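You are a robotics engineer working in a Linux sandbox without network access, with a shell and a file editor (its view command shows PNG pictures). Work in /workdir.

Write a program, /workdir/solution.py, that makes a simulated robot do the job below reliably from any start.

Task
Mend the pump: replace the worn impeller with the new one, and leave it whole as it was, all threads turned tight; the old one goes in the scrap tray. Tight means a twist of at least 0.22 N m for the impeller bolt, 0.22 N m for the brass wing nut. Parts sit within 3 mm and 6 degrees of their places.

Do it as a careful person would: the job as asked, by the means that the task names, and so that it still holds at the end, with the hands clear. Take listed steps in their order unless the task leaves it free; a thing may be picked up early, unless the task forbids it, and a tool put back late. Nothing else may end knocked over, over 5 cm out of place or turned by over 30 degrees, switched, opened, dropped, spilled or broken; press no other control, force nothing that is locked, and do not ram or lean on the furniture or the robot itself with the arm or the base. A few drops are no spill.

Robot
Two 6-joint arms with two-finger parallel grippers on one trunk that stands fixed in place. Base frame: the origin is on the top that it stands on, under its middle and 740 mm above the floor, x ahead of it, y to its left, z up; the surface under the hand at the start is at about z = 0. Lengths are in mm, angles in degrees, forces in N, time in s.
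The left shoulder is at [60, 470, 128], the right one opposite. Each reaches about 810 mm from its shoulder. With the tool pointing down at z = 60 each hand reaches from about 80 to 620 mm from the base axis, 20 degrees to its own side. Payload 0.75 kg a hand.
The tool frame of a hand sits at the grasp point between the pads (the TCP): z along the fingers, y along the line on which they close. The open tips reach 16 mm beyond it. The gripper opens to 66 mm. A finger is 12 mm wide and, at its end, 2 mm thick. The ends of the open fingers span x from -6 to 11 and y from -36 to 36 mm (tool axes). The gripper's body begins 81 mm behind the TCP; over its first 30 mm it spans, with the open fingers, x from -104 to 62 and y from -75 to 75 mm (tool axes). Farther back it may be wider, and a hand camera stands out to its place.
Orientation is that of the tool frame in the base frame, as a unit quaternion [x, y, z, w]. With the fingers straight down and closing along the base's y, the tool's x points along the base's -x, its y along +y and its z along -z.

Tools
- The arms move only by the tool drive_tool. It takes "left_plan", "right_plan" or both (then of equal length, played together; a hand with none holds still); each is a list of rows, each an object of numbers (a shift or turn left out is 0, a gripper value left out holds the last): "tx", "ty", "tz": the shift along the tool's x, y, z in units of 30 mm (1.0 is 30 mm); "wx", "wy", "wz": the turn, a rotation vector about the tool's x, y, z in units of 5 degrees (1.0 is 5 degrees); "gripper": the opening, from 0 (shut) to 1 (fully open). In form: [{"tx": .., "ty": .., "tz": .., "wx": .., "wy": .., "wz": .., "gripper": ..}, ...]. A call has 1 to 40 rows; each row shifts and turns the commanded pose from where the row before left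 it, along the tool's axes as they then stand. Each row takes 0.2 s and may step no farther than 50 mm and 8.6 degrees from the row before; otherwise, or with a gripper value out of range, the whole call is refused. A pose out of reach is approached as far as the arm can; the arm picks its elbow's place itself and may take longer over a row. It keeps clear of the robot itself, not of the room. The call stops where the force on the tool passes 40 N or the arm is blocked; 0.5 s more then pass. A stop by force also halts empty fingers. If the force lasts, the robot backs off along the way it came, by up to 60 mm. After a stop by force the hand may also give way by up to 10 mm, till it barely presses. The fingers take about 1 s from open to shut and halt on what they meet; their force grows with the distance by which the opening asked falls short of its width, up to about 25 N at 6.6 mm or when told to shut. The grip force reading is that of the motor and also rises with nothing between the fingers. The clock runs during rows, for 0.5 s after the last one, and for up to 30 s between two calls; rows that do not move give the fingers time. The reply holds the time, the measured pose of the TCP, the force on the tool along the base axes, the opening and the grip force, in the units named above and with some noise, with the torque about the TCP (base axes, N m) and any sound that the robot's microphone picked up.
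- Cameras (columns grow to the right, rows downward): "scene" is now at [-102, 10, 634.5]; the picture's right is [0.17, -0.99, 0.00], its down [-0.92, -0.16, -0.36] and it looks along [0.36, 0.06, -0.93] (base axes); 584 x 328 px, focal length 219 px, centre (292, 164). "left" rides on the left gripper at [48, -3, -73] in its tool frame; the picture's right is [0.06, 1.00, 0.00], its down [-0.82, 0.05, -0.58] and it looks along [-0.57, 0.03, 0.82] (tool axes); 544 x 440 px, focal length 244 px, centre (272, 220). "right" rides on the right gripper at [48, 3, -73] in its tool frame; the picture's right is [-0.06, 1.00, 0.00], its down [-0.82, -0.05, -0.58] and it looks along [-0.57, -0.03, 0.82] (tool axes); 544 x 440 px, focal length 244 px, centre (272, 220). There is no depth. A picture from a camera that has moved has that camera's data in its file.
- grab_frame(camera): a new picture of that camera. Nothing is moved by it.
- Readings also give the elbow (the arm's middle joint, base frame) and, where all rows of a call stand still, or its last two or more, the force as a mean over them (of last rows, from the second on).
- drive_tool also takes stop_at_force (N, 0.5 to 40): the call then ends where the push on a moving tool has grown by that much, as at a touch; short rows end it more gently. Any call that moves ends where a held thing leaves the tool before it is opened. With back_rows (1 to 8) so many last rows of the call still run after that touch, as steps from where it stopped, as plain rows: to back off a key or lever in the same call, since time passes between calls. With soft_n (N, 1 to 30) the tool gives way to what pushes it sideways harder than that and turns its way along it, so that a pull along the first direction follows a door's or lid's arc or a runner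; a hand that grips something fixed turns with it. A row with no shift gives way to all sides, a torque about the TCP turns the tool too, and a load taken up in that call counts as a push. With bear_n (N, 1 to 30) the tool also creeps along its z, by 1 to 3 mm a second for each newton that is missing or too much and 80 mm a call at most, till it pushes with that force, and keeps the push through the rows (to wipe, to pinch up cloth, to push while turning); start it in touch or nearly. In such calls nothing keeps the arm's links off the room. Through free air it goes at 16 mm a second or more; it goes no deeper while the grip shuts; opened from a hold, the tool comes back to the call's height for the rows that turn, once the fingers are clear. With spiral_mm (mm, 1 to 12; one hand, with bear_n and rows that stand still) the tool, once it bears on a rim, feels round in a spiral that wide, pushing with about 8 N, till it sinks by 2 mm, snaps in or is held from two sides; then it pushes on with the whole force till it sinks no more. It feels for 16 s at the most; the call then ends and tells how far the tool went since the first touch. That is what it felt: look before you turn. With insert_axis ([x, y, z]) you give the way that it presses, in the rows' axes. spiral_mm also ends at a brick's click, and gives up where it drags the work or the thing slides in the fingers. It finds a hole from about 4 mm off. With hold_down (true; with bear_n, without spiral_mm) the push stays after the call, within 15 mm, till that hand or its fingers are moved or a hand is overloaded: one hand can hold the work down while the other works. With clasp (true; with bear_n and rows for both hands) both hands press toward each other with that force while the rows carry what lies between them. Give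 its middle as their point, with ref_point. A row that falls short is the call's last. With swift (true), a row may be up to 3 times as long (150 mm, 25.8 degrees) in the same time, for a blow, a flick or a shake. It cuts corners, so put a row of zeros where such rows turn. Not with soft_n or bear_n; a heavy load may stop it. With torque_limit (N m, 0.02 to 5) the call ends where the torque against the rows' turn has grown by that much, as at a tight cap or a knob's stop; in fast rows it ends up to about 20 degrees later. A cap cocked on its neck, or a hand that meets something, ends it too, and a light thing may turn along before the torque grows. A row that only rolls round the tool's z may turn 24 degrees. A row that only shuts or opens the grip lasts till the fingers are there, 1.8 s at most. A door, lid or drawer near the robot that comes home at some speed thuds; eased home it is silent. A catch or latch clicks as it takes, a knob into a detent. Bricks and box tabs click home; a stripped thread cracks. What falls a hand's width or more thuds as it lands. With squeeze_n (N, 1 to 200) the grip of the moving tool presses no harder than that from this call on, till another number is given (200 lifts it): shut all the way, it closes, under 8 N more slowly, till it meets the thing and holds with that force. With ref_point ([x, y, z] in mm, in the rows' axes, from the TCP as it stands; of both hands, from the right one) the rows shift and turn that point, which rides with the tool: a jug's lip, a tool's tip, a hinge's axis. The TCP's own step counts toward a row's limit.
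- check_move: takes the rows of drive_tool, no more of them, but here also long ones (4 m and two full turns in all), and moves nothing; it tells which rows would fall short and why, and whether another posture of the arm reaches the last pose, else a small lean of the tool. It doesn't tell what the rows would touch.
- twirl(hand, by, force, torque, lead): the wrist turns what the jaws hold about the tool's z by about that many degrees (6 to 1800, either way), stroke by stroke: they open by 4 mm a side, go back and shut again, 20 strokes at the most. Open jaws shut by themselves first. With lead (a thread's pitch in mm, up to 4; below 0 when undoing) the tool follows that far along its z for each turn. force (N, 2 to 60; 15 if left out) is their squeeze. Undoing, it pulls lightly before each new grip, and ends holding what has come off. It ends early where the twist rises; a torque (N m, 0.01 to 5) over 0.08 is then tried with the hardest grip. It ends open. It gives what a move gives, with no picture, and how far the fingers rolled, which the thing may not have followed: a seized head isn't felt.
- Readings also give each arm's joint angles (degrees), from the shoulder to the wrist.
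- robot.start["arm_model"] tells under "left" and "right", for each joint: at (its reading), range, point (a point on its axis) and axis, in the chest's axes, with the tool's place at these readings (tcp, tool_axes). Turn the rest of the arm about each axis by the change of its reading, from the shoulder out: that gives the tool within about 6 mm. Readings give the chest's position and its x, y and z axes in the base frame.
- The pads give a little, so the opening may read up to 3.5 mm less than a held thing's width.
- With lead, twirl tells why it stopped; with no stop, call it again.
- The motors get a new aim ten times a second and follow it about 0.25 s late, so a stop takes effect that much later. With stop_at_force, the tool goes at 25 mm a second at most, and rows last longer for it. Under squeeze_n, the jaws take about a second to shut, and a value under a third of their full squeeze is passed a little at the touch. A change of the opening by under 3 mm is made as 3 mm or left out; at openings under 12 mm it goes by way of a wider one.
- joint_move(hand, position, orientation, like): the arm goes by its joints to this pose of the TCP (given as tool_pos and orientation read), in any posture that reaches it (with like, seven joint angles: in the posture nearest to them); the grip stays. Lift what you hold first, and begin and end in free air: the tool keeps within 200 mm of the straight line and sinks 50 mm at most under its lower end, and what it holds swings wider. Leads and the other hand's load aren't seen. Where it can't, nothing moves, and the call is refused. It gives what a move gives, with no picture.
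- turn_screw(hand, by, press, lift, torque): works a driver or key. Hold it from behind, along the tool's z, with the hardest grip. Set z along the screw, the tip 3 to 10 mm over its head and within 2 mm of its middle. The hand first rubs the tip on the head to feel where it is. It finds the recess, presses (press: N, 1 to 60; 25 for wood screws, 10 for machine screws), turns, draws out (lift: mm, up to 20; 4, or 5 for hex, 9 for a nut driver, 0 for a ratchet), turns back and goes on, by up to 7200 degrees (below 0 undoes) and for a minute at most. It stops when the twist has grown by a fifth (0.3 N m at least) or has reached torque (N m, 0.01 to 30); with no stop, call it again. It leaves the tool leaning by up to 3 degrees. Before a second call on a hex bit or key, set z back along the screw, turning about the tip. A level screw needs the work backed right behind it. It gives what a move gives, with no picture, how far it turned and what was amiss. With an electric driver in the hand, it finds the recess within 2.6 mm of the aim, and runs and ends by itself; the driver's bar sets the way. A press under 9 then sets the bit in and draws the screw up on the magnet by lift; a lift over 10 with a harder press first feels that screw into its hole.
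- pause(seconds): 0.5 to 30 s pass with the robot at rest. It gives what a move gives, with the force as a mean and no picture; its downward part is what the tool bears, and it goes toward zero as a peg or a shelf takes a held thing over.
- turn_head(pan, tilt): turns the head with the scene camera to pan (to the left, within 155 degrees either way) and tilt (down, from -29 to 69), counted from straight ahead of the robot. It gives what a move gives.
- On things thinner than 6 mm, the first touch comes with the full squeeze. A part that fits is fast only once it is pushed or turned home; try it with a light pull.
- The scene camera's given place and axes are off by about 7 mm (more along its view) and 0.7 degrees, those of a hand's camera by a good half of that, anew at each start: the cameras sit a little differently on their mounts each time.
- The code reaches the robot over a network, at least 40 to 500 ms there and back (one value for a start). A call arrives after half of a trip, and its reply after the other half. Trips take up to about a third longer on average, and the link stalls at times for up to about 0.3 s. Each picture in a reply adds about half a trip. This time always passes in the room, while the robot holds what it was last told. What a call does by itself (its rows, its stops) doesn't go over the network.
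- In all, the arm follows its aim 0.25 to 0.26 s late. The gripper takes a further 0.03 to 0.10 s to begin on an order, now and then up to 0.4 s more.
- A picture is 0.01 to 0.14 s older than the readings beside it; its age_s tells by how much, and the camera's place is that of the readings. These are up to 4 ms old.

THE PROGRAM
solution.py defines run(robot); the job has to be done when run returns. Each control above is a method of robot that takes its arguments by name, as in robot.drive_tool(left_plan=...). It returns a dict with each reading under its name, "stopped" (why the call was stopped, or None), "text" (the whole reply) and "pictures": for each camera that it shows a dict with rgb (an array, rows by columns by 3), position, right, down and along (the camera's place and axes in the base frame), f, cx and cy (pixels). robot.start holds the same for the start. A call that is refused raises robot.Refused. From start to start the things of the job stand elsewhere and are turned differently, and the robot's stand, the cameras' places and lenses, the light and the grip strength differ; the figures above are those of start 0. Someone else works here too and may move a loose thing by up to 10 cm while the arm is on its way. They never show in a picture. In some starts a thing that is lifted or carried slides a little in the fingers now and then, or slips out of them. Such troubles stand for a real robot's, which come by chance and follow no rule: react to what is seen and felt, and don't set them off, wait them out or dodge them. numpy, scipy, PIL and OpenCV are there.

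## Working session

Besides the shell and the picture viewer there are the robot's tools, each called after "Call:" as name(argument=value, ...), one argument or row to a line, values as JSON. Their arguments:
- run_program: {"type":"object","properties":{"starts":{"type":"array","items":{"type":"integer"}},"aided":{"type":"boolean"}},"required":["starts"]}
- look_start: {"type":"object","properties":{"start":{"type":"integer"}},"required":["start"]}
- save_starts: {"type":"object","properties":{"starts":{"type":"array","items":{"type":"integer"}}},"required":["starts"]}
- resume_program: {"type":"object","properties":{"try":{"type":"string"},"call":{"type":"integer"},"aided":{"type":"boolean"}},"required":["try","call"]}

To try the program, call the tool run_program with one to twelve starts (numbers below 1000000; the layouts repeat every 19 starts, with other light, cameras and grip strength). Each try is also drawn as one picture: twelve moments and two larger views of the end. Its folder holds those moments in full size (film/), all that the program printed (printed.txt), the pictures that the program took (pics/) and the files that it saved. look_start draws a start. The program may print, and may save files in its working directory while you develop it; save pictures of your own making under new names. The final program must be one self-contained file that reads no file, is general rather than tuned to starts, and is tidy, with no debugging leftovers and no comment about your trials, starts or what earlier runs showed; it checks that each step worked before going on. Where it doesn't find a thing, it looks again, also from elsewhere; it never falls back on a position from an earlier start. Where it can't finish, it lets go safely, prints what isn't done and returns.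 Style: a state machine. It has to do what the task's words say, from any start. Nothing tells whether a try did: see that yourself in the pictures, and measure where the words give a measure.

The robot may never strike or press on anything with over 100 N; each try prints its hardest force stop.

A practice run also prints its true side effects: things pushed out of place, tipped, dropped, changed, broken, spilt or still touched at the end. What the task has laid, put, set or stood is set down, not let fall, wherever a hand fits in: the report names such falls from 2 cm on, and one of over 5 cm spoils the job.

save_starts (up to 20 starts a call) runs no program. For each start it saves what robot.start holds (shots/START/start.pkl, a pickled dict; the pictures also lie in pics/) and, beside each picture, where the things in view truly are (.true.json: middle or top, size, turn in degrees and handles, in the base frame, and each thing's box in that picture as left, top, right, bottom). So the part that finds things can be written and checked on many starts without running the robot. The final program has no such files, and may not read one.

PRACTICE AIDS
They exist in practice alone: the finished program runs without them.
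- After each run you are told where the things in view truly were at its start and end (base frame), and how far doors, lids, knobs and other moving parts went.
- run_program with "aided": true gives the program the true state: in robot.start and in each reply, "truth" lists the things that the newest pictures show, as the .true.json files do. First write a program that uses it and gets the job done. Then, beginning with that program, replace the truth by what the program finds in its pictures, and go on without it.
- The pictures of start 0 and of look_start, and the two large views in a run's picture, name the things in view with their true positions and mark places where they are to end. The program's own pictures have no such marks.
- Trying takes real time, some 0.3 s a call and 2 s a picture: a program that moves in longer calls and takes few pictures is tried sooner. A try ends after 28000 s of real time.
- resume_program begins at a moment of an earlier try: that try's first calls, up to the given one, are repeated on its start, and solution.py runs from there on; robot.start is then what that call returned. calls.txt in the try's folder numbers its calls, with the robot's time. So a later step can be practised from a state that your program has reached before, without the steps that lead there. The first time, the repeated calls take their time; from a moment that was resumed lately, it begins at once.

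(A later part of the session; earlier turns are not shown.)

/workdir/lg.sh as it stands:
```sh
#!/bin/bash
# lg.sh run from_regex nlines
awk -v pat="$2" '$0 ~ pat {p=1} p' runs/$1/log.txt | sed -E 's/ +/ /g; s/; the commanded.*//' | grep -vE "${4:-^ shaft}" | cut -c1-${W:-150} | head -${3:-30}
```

```bash
cd /workdir && export OMP_NUM_THREADS=1 && W=170 ./lg.sh 073_start245 "== lift_worn" 22; tail -22 runs/073_start245/log.txt | sed -E 's/ +/ /g' | cut -c1-150;  ls runs/073_start245/v/*.jpg | tail -18 | xargs -n1 basename | tr '\n' ' '
```

```text
== lift_worn_impeller call 587 t 845.3
 best -24.73 99
 see worn impeller [187.16 49.38 99.79] 90 1.1 d [ 1.65 -1.93 1.79] 1.77
 see worn impeller [187.26 49.49 101.03] 90 1.2 d [0.1 0.11 1.24] 1.71
 glide 14 2.65 3.0 [[0.4, 0.4, 1.1, 1.0, 0.1], [-1.0, -0.6, -0.1, 0.0, 0.6], [4.9, 4.8, 4.8, 4.0, 0.7]]
 see worn impeller [186.96 49.33 99.91] 92 1.7 d [-0.3 -0.16 -1.12] 1.53
 glide 16 10.2 8.2 [[-2.5, -2.7, -1.3, -1.5, -0.2], [0.6, 0.5, 0.3, 0.3, 0.1], [-11.0, -7.9, -3.2, -1.2, 4.7]]
== scrap_worn_impeller call 622 t 881.1
 best -0.97 60
 see worn impeller [ 136.43 -372.51 182.49] 53 2.6 d [ 0.45 0.59 -7.29] 0.78
TROUBLE Trouble('the worn impeller is not where it was expected')
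== scrap_worn_impeller call 624 t 885.8
 glide 12 11.8 11.7 [[0.2, 0.4, -0.2, -1.0, -0.5], [0.3, 0.2, -0.9, 0.1, 0.4], [-11.0, -7.7, -4.2, -2.6, 0.7]]
 best -0.97 60
 see worn impeller [ 142.27 -371.49 185.63] 53 2.8 d [ 0.16 0.47 -7.12] 0.82
TROUBLE Trouble('the worn impeller is not where it was expected')
== scrap_worn_impeller call 639 t 906.1
 glide 12 12.15 12.4 [[0.1, -0.4, -0.6, -0.2, -0.5], [0.8, -0.5, -0.3, 0.6, 1.0], [-11.4, -7.7, -5.2, -1.6, 1.1]]
 best -0.97 60
 see worn impeller [ 139.92 -370.63 187.09] 53 2.0 d [ 0.02 0.37 -7.08] 0.81
TROUBLE Trouble('the worn impeller is not where it was expected')
== scrap_worn_impeller call 654 t 926.4
 best -0.97 60
 see worn impeller [ 140.4 -371.26 186.02] 53 3.6 d [ 0.23 0.38 -7.65] 0.94
TROUBLE Trouble('the worn impeller is not where it was expected')
== scrap_worn_impeller call 714 t 1007.7
 glide 12 11.25 10.8 [[-0.6, -0.6, -1.0, -0.6, -0.5], [0.1, -0.5, -0.7, 0.4, 0.3], [-11.5, -8.3, -6.1, -3.6, -0.1]]
parking [184. 276. 0.] [ 36. 236. 0.] [ 28. -228. 0.] [ 12. 144. 0.]
 best -1.84 -135
 see impeller bolt [ 13.3 146.27 47.12] 44 1.1 d [-0.16 -0.06 -0.38] 1.43
 glide 17 5.2 13.1 [[0.3, 0.3, -0.5, -0.7, -0.6], [0.0, 0.0, -0.2, -0.1, -0.1], [3.9, 3.6, 2.3, 1.9, 1.9]]
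 see impeller bolt [ 12.65 144.14 23.93] 45 0.0 d [ 0.64 -0.49 -0. ] 1.45
parking [184. 276. 0.] [ 36. 236. 0.] [ 28. -228. 0.] [ 12. 144. 0.] [ 356. -392. 0.]
 best -0.89 22
 see worn impeller [ 352.72 -393.22 19.97] 15 0.5 d [-3.35 -1.34 -8.42] 0.83
 glide 16 11.35 11.5 [[-0.5, -0.2, 0.2, -1.0, -0.7], [0.1, 0.8, 1.3, 0.7, 0.8], [-11.4, -7.3, -4.8, -2.4, 1.2]]
parking [184. 276. 0.] [ 36. 236. 0.] [ 28. -228. 0.] [ 12. 144. 0.] [ 356. -392. 0.]
 best -0.89 22
 see worn impeller [ 348.98 -394.44 22.09] 15 1.4 d [-4.19 -1.89 -7.7 ] 0.86
 glide 16 11.45 11.2 [[-1.8, -0.5, -0.5, 0.5, 0.0], [0.9, 0.8, 0.4, 0.1, 0.1], [-9.5, -7.5, -4.6, -1.2, 0.7]]
parking [184. 276. 0.] [ 36. 236. 0.] [ 28. -228. 0.] [ 12. 144. 0.] [ 356. -392. 0.]
 best -0.89 22
 see worn impeller [ 346.74 -393.53 17.01] 15 1.0 d [-3.05 -1.45 -8.56] 0.92
end call 800 t 1113.7
0486.jpg 0488.jpg 0577.jpg 0590.jpg 0592.jpg 0607.jpg 0624.jpg 0639.jpg 0654.jpg 0669.jpg 0684.jpg 0699.jpg 0714.jpg 0730.jpg 0750.jpg 0756.jpg 0778.jpg 0800.jpg 
```

```bash
cd /workdir && ls && wc -l src/*.py && ls runs | tail -15
```

```text
S_new_10.npy
S_new_11.npy
S_new_12.npy
S_new_9.npy
S_worn_10.npy
S_worn_11.npy
S_worn_12.npy
S_worn_9.npy
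__pycache__
core.py
core_old.py
dev.py
e1.py
e10.py
e11.py
e12.py
e13.py
e14.py
e15.py
e16.py
e17.py
e18.py
e19.py
e2.py
e20.py
e21.py
e22.py
e3.py
e4.py
e5.py
e6.py
e7.py
e8.py
e9.py
ed.py
exp038.py
fin.py
final.py
harness.py
imp.pkl
keyl.pkl
keyv.pkl
lg.sh
lib0.py
log.txt
mk.sh
mont.py
off.py
p1.py
pics
runs
shots
sl.py
solution.py
solution_064.py
src
src_051
src_052
src_054
src_055
src_058
src_063
src_064
src_067
st.py
start0
sw.py
t1.py
t2.py
t20.py
t21.py
t22.py
t23.py
t24.py
t25.py
t26.py
t27.py
t28.py
t29.py
t3.py
t30.py
t31.py
t32.py
t33.py
t34.py
t4.py
t5.py
t5b.py
t6.py
t60.py
t61.py
t62.py
t63.py
t64.py
t65.py
t66.py
t67.py
t68.py
t69.py
t7.py
t70.py
t71.py
t72.py
t73.py
t74.py
t75.py
t76.py
t77.py
t78.py
t79.py
t8.py
t80.py
t81.py
t82.py
t83.py
t84.py
t85.py
t86.py
t87.py
t88.py
t89.py
t9.py
t90.py
t91.py
t92.py
t93.py
t94.py
t95.py
t96.py
t97.py
t98.py
t99.py
v
vis.py
vis0.py
vw.py
x1.py
x3.py
zoom.py
zz.py
  205 src/a_geometry.py
  196 src/b_view.py
  315 src/c_arm.py
  254 src/d_parts.py
  871 src/e_job.py
 1841 total
072_start242
072_start243
072_start244
073_start244
073_start245
073_start246
073_start247
073_start248
073_start249
073_start250
073_start251
073_start252
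073_start253
073_start254
073_start255
```

```bash
cd /workdir && cat src/d_parts.py
```

```text
# ---------------------------------------------------------------- the parts


class Part:
    """A loose part: how it is seen and gripped, where it was seen last, and how it sits in the hand if it is held."""

    GRIP_HEIGHT = 0.0       # of the pads above the part's origin
    PAD = np.zeros(3)       # the point of the hand that goes there
    LEAN = 0.0
    YAWS = range(0, 360, 15)
    OPENING, WIDTH = 52.0, 0.0
    STAND = 0.0             # its origin's height when it stands on the bench
    ROOM = 45.0             # the free radius that it needs there
    CRUISE = 215.0          # the height at which the hand clears everything with it
    COLOUR, RADIUS, MIDDLE, FILL = "brass", 0.0, 0.0, (0.0, 0.0)    # the patch of colour that it makes
    OBLONG = False          # whether that patch shows how it is turned
    GUIDED = 0.0            # the height above its seat from which the shaft or the studs lead it
    ASKEW = (0, 0, 0)       # how far it may be turned about x, y and z to go over them

    def __init__(self, name, arm, T):
        self.name, self.arm, self.pose = name, arm, T
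        self.held, self.lost, self.misses = None, False, 0

    def grasp(self, yaw):
        """The hand's pose in the part's frame."""
        return hand(UP * self.GRIP_HEIGHT, yaw, self.LEAN) @ pose(-self.PAD)

    def grip_point(self):
        return self.pose[:3, 3] + UP * self.GRIP_HEIGHT

    def is_gripped(self):
        return self.arm.shut and abs(self.arm.opening() - self.WIDTH) < 2.5

    def spot(self, view, span, centre):
        """Finds the part roughly, by its colour, at the height where it was and within a span of a centre."""
        centre = np.r_[centre[:2], self.pose[2, 3] + self.MIDDLE]
        T, fill = view.locate(self.COLOUR, centre, span, self.RADIUS, 1 + span / 150)
        note('  spot', self.name, T[:3, 3], fill)  # DEV
        require(self.FILL[0] < fill < self.FILL[1], f"the {self.name} is not to be seen")
        self.pose = upright(T[:3, 3] - UP * self.MIDDLE, bearing((T if self.OBLONG else self.pose)[:3, 0]))

    def see(self, view, span=5.0):
        """Finds the part exactly: in the hand, within a short span of where it was, or by colour within a long one."""
        if self.held is not None:
            self.pose = self.arm.tool() @ self.held
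        if span > 30:
            self.spot(view, span, self.pose[:3, 3])
        T, share = self.align(view, min(span, 24), span > 30)
        note('  see', self.name, T[:3, 3], round(bearing(T[:3, 0])), round(tilt(T), 1), 'd', gap(self.pose, T)[:3], float(share))  # DEV
        require(share > 1, f"the {self.name} is not where it was expected")
        self.pose = T
        if self.held is not None:
            self.held = inverse(self.arm.tool()) @ T
        return T

    def raised(self, span):
        """The poses to try at different heights: a held part may have slid down in the fingers."""
        heights = np.linspace(-span / 3, span / 3, 5) if self.held is None else (0, -2, -4, -6, -8)
        return [shift(z=z) @ self.pose for z in heights]

    def align(self, view, span, any_yaw):
        """Fits the part's shape. Gives its pose, and how well it matches (1 is just enough)."""
        raise NotImplementedError


class Strainer(Part):
    GRIP_HEIGHT, OPENING, WIDTH = 18.0, 66.0, 31.1
    COLOUR, RADIUS, MIDDLE, FILL = "grey", 82.0, -6.0, (0.55, 1.2)
    STAND, ROOM, CRUISE = 34.0, 76.0, 225.0
    GUIDED, ASKEW = 4.0, (3, 3, 1.3)

    def align(self, view, span, any_yaw):
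        yaws = range(-90, 90, 3) if any_yaw else range(-6, 7, 2)
        guesses = [T @ spin(yaw) for T in self.raised(span) for yaw in yaws]
        T = search([view.hole_rating(HOLES)], guesses, span, 1.5)
        for _ in range(2):
            T, share = fit([(view, STRAINER)], T, [30, 30, 30, 5, 5, 5])
        return T, share / 0.3


class Fastener(Part):
    """A threaded part that the fingers spin by half turns."""

    HALF_TURNS = 13         # from tight to free
    PITCH = 1.0
    SINK = 0.0              # the share of its rise by which the fingers take it deeper
    undone = 0              # half turns

    def rise(self):
        return self.PITCH / 2 * np.clip(self.undone, 0, self.HALF_TURNS)

    def grip_point(self):
        return super().grip_point() - UP * self.SINK * self.rise()

    def count_half_turn(self, way):
        before = self.rise()
        self.undone += way
        self.pose = shift(z=self.rise() - before) @ self.pose


class Nut(Fastener):
    GRIP_HEIGHT, PAD, OPENING, WIDTH = 19.5, np.array([1, 0, 0]), 52.0, 14.6
    YAWS, ROOM = (0, 180), 40.0
    RADIUS, MIDDLE, FILL = 22.0, 12.0, (0.12, 0.7)
    PITCH, SINK = 1.25, 0.35

    def is_tight(self, twist):
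        """The reading has the wrist's friction in it."""
        return twist > 0.58

    def align(self, view, span, any_yaw):
        if self.held is None:
            guesses = [self.pose @ spin(yaw) for yaw in (range(-30, 31, 10) if self.arm.shut else range(-90, 90, 10))]
            slack = [5, 5, 0.5 if self.pose[2, 3] < 50 else 0.1, 0.1, 0.1, 30]
        else:
            yaws = bearing(self.arm.tool()[:3, 0]) + np.arange(-30, 31, 10)
            places = [T[:3, 3] for T in self.raised(span)]
            places += [self.pose[:3, 3] - way * self.arm.tool()[:3, 0] for way in (5, 9)]
            guesses = [upright(place, yaw) for place in places for yaw in yaws]
            slack = [0.1, 0.1, 3, 2, 2, 30]
        T, overlap = view.match(NUT, "brass", guesses, slack)
        return T, overlap / 0.7


class FallenNut(Part):
    """A nut on its side, taken by its wing tips. Its frame is on the bench under them, with x away from the hub."""

    GRIP_HEIGHT, PAD, OPENING, WIDTH = 2.0, np.array([0, 0, 13]), 58.0, 37.5
    YAWS = (0, 180)
    RADIUS, MIDDLE, FILL = 22.0, 5.0, Nut.FILL
    SOLID = [apply(shift(-16.2, 0, 10.5) @ pose(turn=rot([0, 112, 0])) @ spin(90), piece) for piece in NUT]

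    def align(self, view, span, any_yaw):
        guesses = [self.pose @ shift(-x) @ spin(yaw) @ shift(7) for x in (0, 7) for yaw in range(0, 360, 15)]
        T, overlap = view.match(self.SOLID, "brass", guesses, [9, 9, 0.01, 0.01, 0.01, 30])
        return T, overlap / 0.65


class NutToTip(FallenNut):
    """The same, taken with the hand leaning back, which leaves room to tip it forward onto its base."""

    YAWS, LEAN, PAD = (0,), -30.0, np.array([-3, 0, 13])


class Impeller(Part):
    GRIP_HEIGHT, PAD, LEAN, OPENING, WIDTH = 10.5, np.array([4, 0, 11.5]), 22.0, 37.0, 25.3
    YAWS = range(9, 360, 60)    # the fingers go down between the vanes
    RADIUS, MIDDLE, FILL = 40.0, 6.0, (0.6, 1.25)
    GUIDED, ASKEW = 10.0, (3, 3, 180)

    def align(self, view, span, any_yaw):
        T = search([view.edge_rating(IMPELLER)], self.raised(span), span, 0.8)
        T, share = fit([(view, IMPELLER)], T, [5, 5, 4, 3, 3, 0.1] if self.held is not None else [5, 5, 4, 1, 1, 0.1])
        if self.held is None:
            T = search([view.edge_rating(VANES)], [T @ spin(yaw) for yaw in range(-30, 30, 2)], 0, 1)
        return T, share / 0.4


class NewImpeller(Impeller):
    def raised(self, span):
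        """The shaft's end may also have tipped it in the fingers, and it may stick there, cocked, at any height."""
        if self.held is not None:
            pivot = self.arm.tool() @ pose(self.PAD)
            tips = [pivot @ pose(turn=rot([0, angle, 0])) @ inverse(pivot) for angle in (0, -7, 7)]
            return [tip @ T for T in super().raised(span) for tip in tips]
        if self.pose[2, 3] < 50 or span < 10:
            return super().raised(span)
        level = [at_height(levelled(self.pose), IMPELLER_SEAT + z) for z in range(-4, 23, 2)]
        return level + [T @ pose(turn=rot(7 * heading(yaw))) for T in level[7:] for yaw in range(0, 360, 45)]


class WornImpeller(Impeller):
    COLOUR = "rust"


class Bolt(Fastener):
    GRIP_HEIGHT, OPENING, WIDTH = 4.8, 34.0, 18.4
    COLOUR, RADIUS, MIDDLE, FILL = "steel", 10.0, -6.0, (0.6, 1.25)
    SINK, STAND = 0.75, 22.0

    def is_tight(self, twist):
        """Finger-tight will do. The fingers slip off the round collar soon after it has come home."""
        return twist > (0.14 if self.undone > 2 else 0.095)

    def align(self, view, span, any_yaw):
        if self.held is None:
            steps = np.arange(-span, span + 0.1, 3)
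            guesses, slack = [shift(x, y) @ self.pose for x in steps for y in steps], [5, 5, 0.1, 0.1, 0.1, 0.1]
        else:
            guesses, slack = self.raised(span), [0.1, 0.1, 3, 0.1, 0.1, 0.1]
        T, overlap = view.match(BOLT, "steel", guesses, slack)
        return T, overlap / 0.65


class Key(Part):
    GRIP_HEIGHT, LEAN, OPENING, WIDTH = 106.5, 30.0, 45.0, 13.9
    YAWS, CRUISE = (0, 180), 280.0
    COLLAR = 85.3           # where the yellow begins, above the tip
    COLOUR, RADIUS, MIDDLE, FILL = "yellow", 42.0, 108.0, (0.07, 0.6)
    OBLONG = True

    def slide(self):
        """How far the middle of the held key's handle is from between the pads."""
        return np.linalg.norm(apply(self.held, UP * self.GRIP_HEIGHT))

    def align(self, view, span, any_yaw):
        if self.held is None:
            T, overlap = view.match(KEY_HANDLE, "brass", [self.pose], [9, 9, 0.5, 0.1, 0.1, 10])
            return T, overlap / 0.75
        grip = self.pose @ shift(z=self.GRIP_HEIGHT)
        bar, overlap = view.match(KEY_BAR, "brass", [shift(z=z) @ grip for z in range(-18, 7, 3)], [3, 3, 8, 2, 4, 2])
        view.hide(KEY_BAR, bar)
        grip = pose(bar[:3, 3], grip[:3, :3])
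        swings = [grip @ pose(turn=rot([a, b, 0])) @ shift(z=-self.GRIP_HEIGHT)
                  for a in np.arange(-7, 7.1, 0.5) for b in np.arange(-10, 10.1, 0.6)]
        T = search([view.edge_rating(view.facing(KEY_SHAFT, self.pose))], swings, 0, 1)
        T, share, end_share = self.fit_shaft([view], T, 0.5)
        return T, min(overlap / 0.8, share / 0.35, end_share / 0.4)

    def align_from_aside(self, views):
        """Finds the held key in views from several sides: its height by its yellow collar, its tip by its shaft."""
        felt, heights, collars = self.arm.tool() @ self.held, np.arange(62, 105, 0.5), []
        for view in views:
            across = np.arange(-10, 11)[:, None] * heading(bearing(view.camera[:3, 3] - felt[:3, 3]) + 90)
            widths = view.chart("yellow", apply(felt, heights[:, None] * UP)[:, None] + across).sum(1)
            collars.append(heights[np.argmax(widths > 4)])
        ratings = [view.edge_rating(view.facing(KEY_SHAFT, felt)) for view in views]
        guesses = [felt @ shift(z=np.median(collars) - self.COLLAR + z) for z in np.arange(-3, 3.1, 0.6)]
        T, share, _ = self.fit_shaft(views, search(ratings, guesses, 14, 0.7), 2)
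        require(share > 0.45, "the key's shaft is not to be seen")
        return T

    def fit_shaft(self, views, T, slide):
        """Fits the shaft of the held key, which may swing and slide in the grip. Also gives the shares that match."""
        down = np.r_[0, 0, -self.GRIP_HEIGHT, np.zeros(7)]
        sights = [(view, view.facing(KEY_SHAFT, T) + down) for view in views]
        grip, share = fit(sights, T @ shift(z=self.GRIP_HEIGHT), [slide] * 3 + [4, 4, 0.1], (3, 3, 2, 2, 2), 1)
        T = grip @ shift(z=-self.GRIP_HEIGHT)
        end_share = fit([(view, view.facing(KEY_END, T)) for view in views], T, [0.001] * 6, (2,), 1)[1]
        note('  shaft', float(share), float(end_share))  # DEV
        return T, share, end_share


class Tray(Part):
    STAND = TRAY_FLOOR
    COLOUR, RADIUS, MIDDLE, FILL = "red", 68.0, 18.0, (0.6, 1.3)

    def align(self, view, span, any_yaw):
        steps = np.linspace(-span, span, 5)
        guesses = [upright(self.pose[:3, 3] + [x, y, 0], yaw) for x in steps for y in steps for yaw in range(0, 90, 10)]
        T, overlap = view.match(TRAY, "red", guesses, [9, 9, 0.02, 0.01, 0.01, 10])
        return T, overlap / 0.7
```

```bash
cd /workdir && sed -n 1,440p src/e_job.py
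```

```text
# ---------------------------------------------------------------- the job


class Job:
    """The state machine. Each state is a method that gives the next state, or raises Trouble and is tried again."""

    KEY_TWIST = 0.55    # the reading, with the wrist's friction in it, at which the bolt is surely tight
    VISITS = 7          # to one state, at the most
    NUDGES = [(-0.2, 0.2), (-1.3, 0.0), (-0.5, -1.2), (-0.5, 1.4), (1.1, 0.0)]   # outward and sideways

    def __init__(self, robot):
        self.link = Link(robot)
        self.left, self.right = self.arms = [Arm(self.link, side) for side in ("left", "right")]
        self.strainer = Strainer("strainer", self.left, shift(150, 0, STRAINER_TOP))
        self.key = Key("hex key", self.right, shift(150, 0, KEY_TIP))
        self.new = NewImpeller("new impeller", self.right, shift(150, 0, 0))
        self.tray = Tray("scrap tray", self.right, shift(150, 0, TRAY_FLOOR))
        self.worn = WornImpeller("worn impeller", self.right, None)
        self.bolt = Bolt("impeller bolt", self.left, None)
        self.nuts = [Nut(f"{arm.side} wing nut", arm, None) for arm in self.arms]
        self.parts = [self.strainer, self.key, self.new, self.tray, self.worn, self.bolt, *self.nuts]
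        self.nut = self.nuts[0]
        self.pump = self.key_home = self.hand_at_shaft = self.wood = self.leaflet = None
        self.scene_error = np.zeros(3)
        self.parking, self.seats = {}, {}
        self.closing = self.swung = False
        self.last_swing = None
        self.todo = ["open the pump", "scrap the worn impeller", "seat the new impeller", "tighten the impeller bolt",
                     "seat the strainer", *(f"tighten the {nut.name}" for nut in self.nuts)]

    def done(self, step):
        self.todo = [other for other in self.todo if other != step]

    # ---- looking

    def scene(self):
        picture = self.link.picture("scene")
        view = View(picture, pose(-self.scene_error) @ camera_pose(picture), self.wood)
        self.wood = view.wood
        return view

    def spot_from_above(self, *parts):
        """Finds parts anywhere on the bench with the head's camera, turning the head if need be."""
        for pan in (0, -25, 25):
            if abs(self.link.reading["head pan, tilt"][0] - pan) > 1:
                self.link.call("turn_head", pan=pan, tilt=66)
            view = self.scene()
            try:
                for part in parts:
                    part.spot(view, 360, [150, 0])
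                return view
            except Trouble as trouble:
                complaint = trouble
        raise complaint

    def find(self, part, span=12, view=None):
        """Finds a part with a hand's camera, near its last place or else farther off."""
        view, last = view or part.arm.view(), part.pose
        for reach in (span, 130):
            try:
                return part.see(view, reach)
            except Trouble:
                part.pose = last
        part.lost = True
        raise Trouble(f"the {part.name} is not where it was expected")

    def overviews(self, arm, *areas):
        """Views from above of areas (centre, span): the head's, and those of a hand's camera from several sides."""
        for centre, span in areas:
            for pan in (0, 30 * arm.sign):
                self.link.call("turn_head", pan=pan, tilt=66)
                yield self.scene(), centre, span
            for turn in (0, 90, -90, 170):
                yaw = arm.azimuth(centre) + turn
                look = at_height(hand(centre - 40 * heading(yaw), yaw), 260)
                if arm.posture(look) is not None and arm.clearance(look, self.obstacles()).min() > 10:
                    self.travel(arm, look)
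                    yield arm.view(), centre, span

    def hunt(self, part):
        """Looks for a part that has been moved or has fallen: at its seat if it was near that, then on the bench."""
        last, seat = part.pose, self.seat_of(part)
        if apart(last[:3, 3], seat[:3, 3]) < 25:
            with suppress(Trouble):
                part.pose = seat
                self.travel(part.arm, shift(z=50) @ self.best_pose(part, [seat @ part.grasp(yaw) for yaw in part.YAWS]))
                part.see(part.arm.view(), 8)
                part.lost = False
                return
        for view, centre, span in self.overviews(part.arm, (last[:3, 3], 220), (self.pump[:3, 3], 400)):
            view.hide([cylinder(90, -STRAINER_TOP, 25)], self.pump)
            view.hide([cylinder(15, 0, 1) + [x, y, 0] for x, y, _, _ in self.leaflet], np.eye(4))
            for other in self.parts:
                if other is not part and other.pose is not None and other.COLOUR in (part.COLOUR, "yellow"):
                    view.hide([cylinder(other.RADIUS + 12, other.MIDDLE - 14, other.MIDDLE + 14)], other.pose)
            try:
                part.pose = last if last[2, 3] < part.STAND + 15 else at_height(last, part.STAND)
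                part.spot(view, span, centre)
                part.lost = False
                return
            except Trouble:
                part.pose = last
        raise Trouble(f"the {part.name} is nowhere to be seen")

    def seat_of(self, part):
        """Where a part belongs."""
        if isinstance(part, Fastener):
            return shift(z=part.rise()) @ self.thread(part)
        if isinstance(part, Impeller):
            return self.seats.get(self.worn, self.on_pump(0, IMPELLER_SEAT))
        return self.key_home if part is self.key else self.seats.get(part, self.pump)

    def is_seated(self, part):
        return part.held is None and np.linalg.norm(gap(self.seat_of(part), part.pose)[:3]) < 4

    def on_pump(self, x, z):
        return at_height(self.pump @ shift(x), z)

    def obstacles(self):
        """What stands on the bench, as upright cylinders (x, y, radius, top)."""
        things = [POLE, (*self.pump[:2, 3], 86, HOUSING_TOP), (*apply(self.pump, [-30, -100, 0])[:2], 22, 125),
                  (*self.tray.pose[:2, 3], 80, 30), *self.leaflet]
        things += [(*self.on_pump(x, 0)[:2, 3], 5, STUD_TOP) for x in (-STUD, STUD)]
        things += [(*arm.shoulder[:2], *size) for arm in self.arms for size in ((110, 20), (80, 180))]
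        things += [(*apply(self.key_home, [x, 0, 0])[:2], 14, 122) for x in (-26, 0, 26)]
        if self.strainer.held is None:
            things += [(*self.strainer.pose[:2, 3], 82, self.strainer.pose[2, 3])]
        return np.array(things, float)

    def choose_parking(self, view, *parts):
        """Notes where the leaflet leans, and chooses free places for parts: near the pump, but off the tall key."""
        grid = level_grid((-100, 520), (-560, 560), 0, 4)
        paper = cv2.blur(view.chart("paper", grid), (5, 5)) > 0.6
        paper &= grid[..., 0] > 0
        behind_foot = 4 * np.cumsum(np.maximum.accumulate(paper), 0)
        pillars = np.dstack([grid[..., :2], np.full(paper.shape, 10), np.minimum(50 + 2.5 * behind_foot, 265)])
        self.leaflet = pillars[::5, ::5][paper[::5, ::5]]
        taken = cv2.medianBlur((view.chart("wood", grid) < 0.5).astype(np.uint8), 3)
        taken |= np.all(np.abs(apply(inverse(self.pump), grid)[..., :2]) < BOARD, axis=-1)
        taken |= apart(grid, self.pump[:3, 3]) < 115
        for arm in self.arms:
            taken |= np.hypot(np.maximum(grid[..., 0] - arm.shoulder[0], 0), grid[..., 1] - arm.shoulder[1]) < 120
        room = 4 * cv2.distanceTransform(np.pad(1 - taken, 1), cv2.DIST_L2, 5)[1:-1, 1:-1]
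        for part in parts:
            reach = apart(grid, part.arm.shoulder)
            usable = (room > part.ROOM) & (reach > 190) & (reach < 470) & (np.abs(grid[..., 0] - 175) < 185)
            require(usable.any(), f"there is no room for the {part.name}")
            score = np.minimum(room, 110) + 0.3 * np.minimum(apart(grid, self.key_home[:3, 3]), 230)
            score -= 0.1 * apart(grid, self.pump[:3, 3])
            self.parking[part] = grid[usable][np.argmax(score[usable])]
            self.rooms = getattr(self, 'rooms', []) + [room[usable][np.argmax(score[usable])]]  # DEV
            distance = apart(grid, self.parking[part])
            room = np.minimum(room, distance - 45) * (distance > 135)
        note('parking', *self.parking.values())  # DEV

    # ---- handling

    def load(self, arm):
        """The part that an arm holds, or None."""
        return next((part for part in self.parts if part.arm is arm and part.held is not None), None)

    def travel(self, arm, target):
        """Goes to a pose over everything on the bench, or straight there if it is just above or below."""
        nearby = apart(arm.tool()[:3, 3], target[:3, 3]) < 25 and np.linalg.norm(gap(arm.tool(), target)[3:]) < 25
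        arm.travel(target, 0 if nearby else (self.load(arm) or Part).CRUISE)

    def rest(self, arm):
        lean = (self.load(arm) or Part).LEAN
        self.travel(arm, hand([230 + 3 * lean, arm.sign * 450, 320], 0, lean))

    def best_pose(self, part, candidates):
        """Of hand poses that would all do for a part, the one in reach that is clearest of things and easiest."""
        arm, obstacles, rated = part.arm, self.obstacles(), []
        obstacles = obstacles[apart(obstacles, candidates[0][:3, 3]) > 40]
        for T in candidates:
            postures = [arm.posture(each) for each in (T, at_height(T, part.CRUISE))]
            clearances = arm.clearance(T, obstacles)
            if all(q is not None for q in postures) and clearances.min() > -20:
                crowding = np.sum(np.minimum(clearances - 25, 0) ** 2) / 25
                rated.append((-crowding - 0.05 * abs(postures[0][5]), len(rated), T))
        require(rated, f"the {arm.side} arm cannot get at the {part.name}")
        note('  best', float(max(rated)[0]), round(bearing(-max(rated)[2][:3, 0])))  # DEV
        return max(rated)[2]

    def reach_for(self, part, yaws=None):
        """Brings the open hand round a part, following it if it has been moved. Yaws are those allowed to the hand."""
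        arm = part.arm
        arm.grip(part.OPENING)
        for _ in range(4):
            before = levelled(part.pose)
            turns = part.YAWS if yaws is None else np.array(yaws) - bearing(before[:3, 0])
            grasp = self.best_pose(part, [before @ part.grasp(turn) for turn in turns])
            self.travel(arm, shift(z=50) @ grasp)
            change = gap(before, levelled(self.find(part)))
            turn = change[5] if yaws is None else 0
            if np.linalg.norm(change[:2]) < 10 and abs(turn) < 10:
                break
        turned = rot(UP * turn) @ grasp[:3, :3]
        arm.move(pose(part.grip_point() + UP * 22 - turned @ part.PAD, turned))
        part.see(arm.view())
        short = arm.glide(part.PAD, part.grip_point(), near=3)
        require(short < 5.5, f"the hand does not get down to the {part.name}")
        if short > 1:
            arm.relax()

    def close_on(self, part):
        """Shuts the fingers on a part. On the bolt they may have met the hub below its collar, or the cap above."""
        for _ in range(4 if part is self.bolt else 1):
            excess = part.arm.grip(0) - part.WIDTH
            if part.is_gripped():
                return
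            note('  missed', part.arm.opening())  # DEV
            if part is self.bolt:
                part.arm.grip(part.OPENING)
                part.pose = shift(z=1.6 if excess > 0 else -2.5) @ part.pose
                part.arm.glide(part.PAD, part.grip_point(), beyond=0.4)
        raise Trouble(f"the fingers have missed the {part.name}")

    def take_hold(self, part):
        """Grips the part that the hand is round, and notes how it sits in the fingers."""
        self.close_on(part)
        if part is not self.key:
            with suppress(Trouble):
                part.see(part.arm.view(), 3)
        part.held = inverse(part.arm.tool()) @ levelled(part.pose)

    def lift(self, part, by, force=10.0):
        """Draws the held part straight up, with no more than a force. Gives whether it came."""
        arm = part.arm
        short = arm.glide(part.held[:3, 3], apply(arm.tool(), part.held[:3, 3]) + UP * by, force=force, near=-9)
        require(part.is_gripped(), f"the {part.name} has slipped out of the fingers")
        return short < 3

    def pick(self, part, lift, yaws=None):
        if part.held is None:
            self.reach_for(part, yaws)
            self.take_hold(part)
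            self.seats.setdefault(part, levelled(part.pose))
            require(self.lift(part, lift), f"the {part.name} does not come up")

    def carry(self, part, goals, hover):
        """Carries the held part over the handiest of the goals, and looks how it sits in the hand by then."""
        arm = part.arm
        self.travel(arm, shift(z=hover) @ self.best_pose(part, [goal @ inverse(part.held) for goal in goals]))
        require(part.is_gripped(), f"the {part.name} has slipped out of the fingers")
        part.see(arm.view())

    def lower(self, part, place, near=6.0, force=3.0, within=4.0):
        """Lowers the held part until it rests, which has to be within so much of the place's height."""
        short = part.arm.glide(part.held[:3, 3], place, beyond=9, force=force, near=near)
        require(part.is_gripped(), f"the {part.name} has slipped out of the fingers")
        require(short < within, f"the {part.name} stops {short:.0f} mm above its place")

    def slip_over(self, part, seat, hover):
        """Puts the held part over the shaft or the studs, and feels round if it comes down on top of them."""
        arm, frame = part.arm, rot(UP * part.arm.azimuth(seat[:3, 3]))
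        self.carry(part, [seat], hover)
        for offset in self.NUDGES:
            if np.any(np.abs(gap(part.pose, seat)[3:]) > part.ASKEW):
                arm.move(pose(part.pose[:3, 3], seat[:3, :3]) @ inverse(part.held), rest=2)
                part.see(arm.view())
            goal = seat[:3, 3] + frame @ np.r_[offset, 0]
            short = arm.glide(part.held[:3, 3], goal, beyond=9, force=5, near=22, guided=part.GUIDED)
            if 4 < short < part.GUIDED:
                self.wiggle(part)
                short = arm.glide(part.held[:3, 3], goal, beyond=9, force=5, near=22, guided=part.GUIDED)
            require(part.is_gripped(), f"the {part.name} has slipped out of the fingers")
            if short < part.GUIDED:
                return
            require(self.lift(part, max(34 - short, 4)), f"the {part.name} sticks above its place")
            part.see(arm.view())
        raise Trouble(f"the {part.name} does not go down to its place")

    @staticmethod
    def wiggle(part):
        """Twists the held part to and fro about its axis, bearing down on it lightly."""
        arm = part.arm
        arm.relax()
        for angle in (8, -16, 16, -8):
            axis = pose(apply(arm.tool(), part.held[:3, 3]))
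            arm.move(axis @ spin(angle) @ shift(z=-2) @ inverse(axis) @ arm.tool(), rest=1, pressing=True)
            note('  wiggle', apply(arm.tool(), part.held[:3, 3]), arm.read('contact_force'))  # DEV

    def let_go(self, part):
        arm = part.arm
        if part.held is not None:
            part.pose, part.held = levelled(arm.tool() @ part.held), None
        arm.relax()
        arm.grip(part.OPENING)
        arm.move(shift(z=45) @ arm.tool(), pace=15)

    def park(self, part, goals):
        """Sets a part down on the bench, and looks how it stands."""
        self.pick(part, 16)
        self.carry(part, goals, 28)
        self.lower(part, goals[0][:3, 3], near=9, within=13)
        self.let_go(part)
        part.pose = at_height(part.pose, np.clip(part.pose[2, 3], part.STAND - 2, part.STAND + 5))
        self.find(part)
        self.rest(part.arm)

    @staticmethod
    def any_way_round(place):
        return [upright(place, yaw) for yaw in range(0, 360, 15)]

    def stand_up(self, nut):
        """Looks closely at a nut. If it lies on its side, lays it handily at its parking place and tips it upright."""
        arm, place = nut.arm, self.parking[nut]
        fallen, to_tip = FallenNut(nut.name, arm, nut.pose), NutToTip(nut.name, arm, None)
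        arm.grip(66)
        self.travel(arm, shift(z=50) @ self.best_pose(nut, [nut.pose @ nut.grasp(yaw) for yaw in range(0, 360, 15)]))
        view = arm.view()
        for part in (nut, fallen):
            part.spot(view, 40, part.pose[:3, 3])
        note('  lying', nut.align(view, 9, False)[1], fallen.align(view, 9, False)[1])  # DEV
        if nut.align(view, 9, False)[1] > fallen.align(view, 9, False)[1]:
            return
        nut.lost = True
        fallen.see(view)
        ways, grasp = [upright(place, arm.azimuth(place) + turn) for turn in (-110, -70, 70, 110)], to_tip.grasp(0)
        self.park(fallen, [self.best_pose(to_tip, [T @ grasp for T in ways]) @ inverse(grasp)])
        to_tip.pose = at_height(fallen.pose, 0)
        self.pick(to_tip, 16)
        self.carry(to_tip, [shift(z=18) @ T @ pose(turn=rot([0, -85, 0])) for T in ways], 28)
        self.lower(to_tip, place + UP * 18, within=10)
        self.let_go(to_tip)
        nut.pose, nut.lost = at_height(to_tip.pose, 0) @ shift(-7) @ spin(90), False
        self.rest(arm)

    # ---- turning threads by hand

    def thread(self, part):
        """Where the bolt or a nut sits when it is screwed home."""
        return self.on_pump(0, BOLT_TOP) if part is self.bolt else self.on_pump(part.arm.sign * STUD, STRAINER_TOP)

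    def first_yaw(self, part):
        """The hand's yaw at the clockwise end of its strokes, which keep its overhang away from the trunk."""
        return part.arm.azimuth(self.thread(part)[:3, 3]) - 90 + 30 * part.arm.sign

    def stroke_left(self, part):
        """How far the hand has yet to roll to the clockwise end of its stroke."""
        return wrap(bearing(-part.arm.tool()[:3, 0]) - self.first_yaw(part) - 90) + 90

    def is_on_thread(self, part):
        return part.pose is None or part.held is None and apart(part.pose[:3, 3], self.thread(part)[:3, 3]) < 9

    def sight_thread(self, part, yaw, ahead=0.0):
        """Hovers over a thread. Gives the view and, from the part beneath, where the bolt or nut sits when home."""
        arm, home = part.arm, self.thread(part)
        self.travel(arm, hand(home[:3, 3] + UP * (part.GRIP_HEIGHT + 44) + ahead * heading(yaw), yaw))
        view = arm.view()
        if part is self.bolt:
            beneath = self.new if self.closing else self.worn
            beneath.pose = self.on_pump(0, IMPELLER_SEAT)
            return view, beneath.see(view, 8)[:3, 3] + UP * (BOLT_TOP - IMPELLER_SEAT)
        self.strainer.pose = self.pump
        return view, apply(self.strainer.see(view, 8), [arm.sign * STUD, 0, 0])

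    def grip_on_thread(self, part):
        """Grips the bolt or a nut that is on its thread, somewhere within the hand's stroke."""
        part.arm.grip(part.OPENING)
        yaw = self.first_yaw(part)
        view, home = self.sight_thread(part, yaw + 90 * (part is not self.bolt))
        part.pose = pose(home + UP * part.rise())
        if part is not self.bolt:
            yaw += (bearing(self.find(part)[:3, 0]) + 20 - yaw) % 180 - 20
        self.reach_for(part, [yaw])
        self.close_on(part)

    def regrip(self, part, way):
        """After half a turn, anticlockwise if way is 1: opens the fingers, rolls back and follows the thread."""
        arm = part.arm
        arm.grip(part.OPENING)
        arm.roll(-180 * way)
        part.count_half_turn(way)
        for _ in range(2):
            if not -1.8 < arm.tool()[2, 3] - part.grip_point()[2] < 1.0:
                arm.glide(part.PAD, part.grip_point())
        self.close_on(part)

    def unscrew(self, part):
        """Spins a gripped part off its thread by half turns, and draws it off once it is free."""
        arm = part.arm
        arm.roll(180 - self.stroke_left(part))
        while part.undone < part.HALF_TURNS + 8:
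            self.regrip(part, 1)
            arm.roll(180)
            note('  undo', part.undone, arm.twist(), arm.opening(), arm.tool()[:3, 3] - part.pose[:3, 3])  # DEV
            if part.undone >= part.HALF_TURNS and (part.undone - part.HALF_TURNS) % 2 == 0:
                part.pose = upright(part.pose[:3, 3], bearing(arm.tool()[:3, 0]))
                self.take_hold(part)
                if self.lift(part, 16, force=4):
                    return
                part.held = None
                arm.relax()
        raise Trouble(f"the {part.name} does not come off")

    def set_on_thread(self, part):
        """Stands the bolt or a nut on its thread, and leaves the fingers pressing it down lightly."""
        arm, yaw = part.arm, self.first_yaw(part) + 180
        self.pick(part, 16)
        view, home = self.sight_thread(part, yaw, 0 if part is self.bolt else 14)
        require(part.is_gripped(), f"the {part.name} has slipped out of the fingers")
        part.see(view)
        if part is not self.bolt:
            require(apart(part.held[:3, 3], part.PAD) < 4.5, f"the {part.name} has shifted in the fingers")
            view.hide(NUT, part.pose)
            outline = view.facing(STUD_END, pose(home))
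            stud = search([view.edge_rating(outline)], [pose(home)], 4, 0.25)
            stud, share = fit([(view, outline)], stud, [3, 3, 0.05, 0.1, 0.1, 0.1], bloom=1)
            note('  stud', stud[:3, 3] - home, float(share), float(fit.bloom))  # DEV
            require(share > 0.5, "the stud is not to be seen")
            home = stud[:3, 3]
        start = home + UP * part.PITCH / 2 * part.HALF_TURNS + heading(yaw) * (0, 0, 1.2, -1.2)[part.misses % 4]
        arm.move(pose(start + UP * 26 - part.pose[:3, 3]) @ arm.tool())
        self.lower(part, start, near=9, force=5)
        part.pose, part.undone = pose(start), part.HALF_TURNS

    def catch_thread(self, part):
        """Sets a part on its thread, gives it half a turn and pulls lightly: the thread has to hold it back."""
        self.set_on_thread(part)
        self.stroke(part)
        arm, point = part.arm, part.held[:3, 3]
        if arm.glide(point, apply(arm.tool(), point) + UP * 12, force=4, near=-9) < 3 and part.is_gripped():
            part.misses += 1
            raise Trouble(f"the {part.name} has missed its thread")
        part.held = None

    def stroke(self, part):
        """Half a turn clockwise, in small steps wherever the twist rises. Gives whether the part got tight."""
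        arm, wary, twists = part.arm, 0, [0.0]
        for _ in range(70):
            left = self.stroke_left(part)
            if left < 4:
                break
            if wary > 0 or twists[-1] > 0.13 or part.is_tight(twists[-1]):
                arm.roll(-3)
                wary -= 1
```

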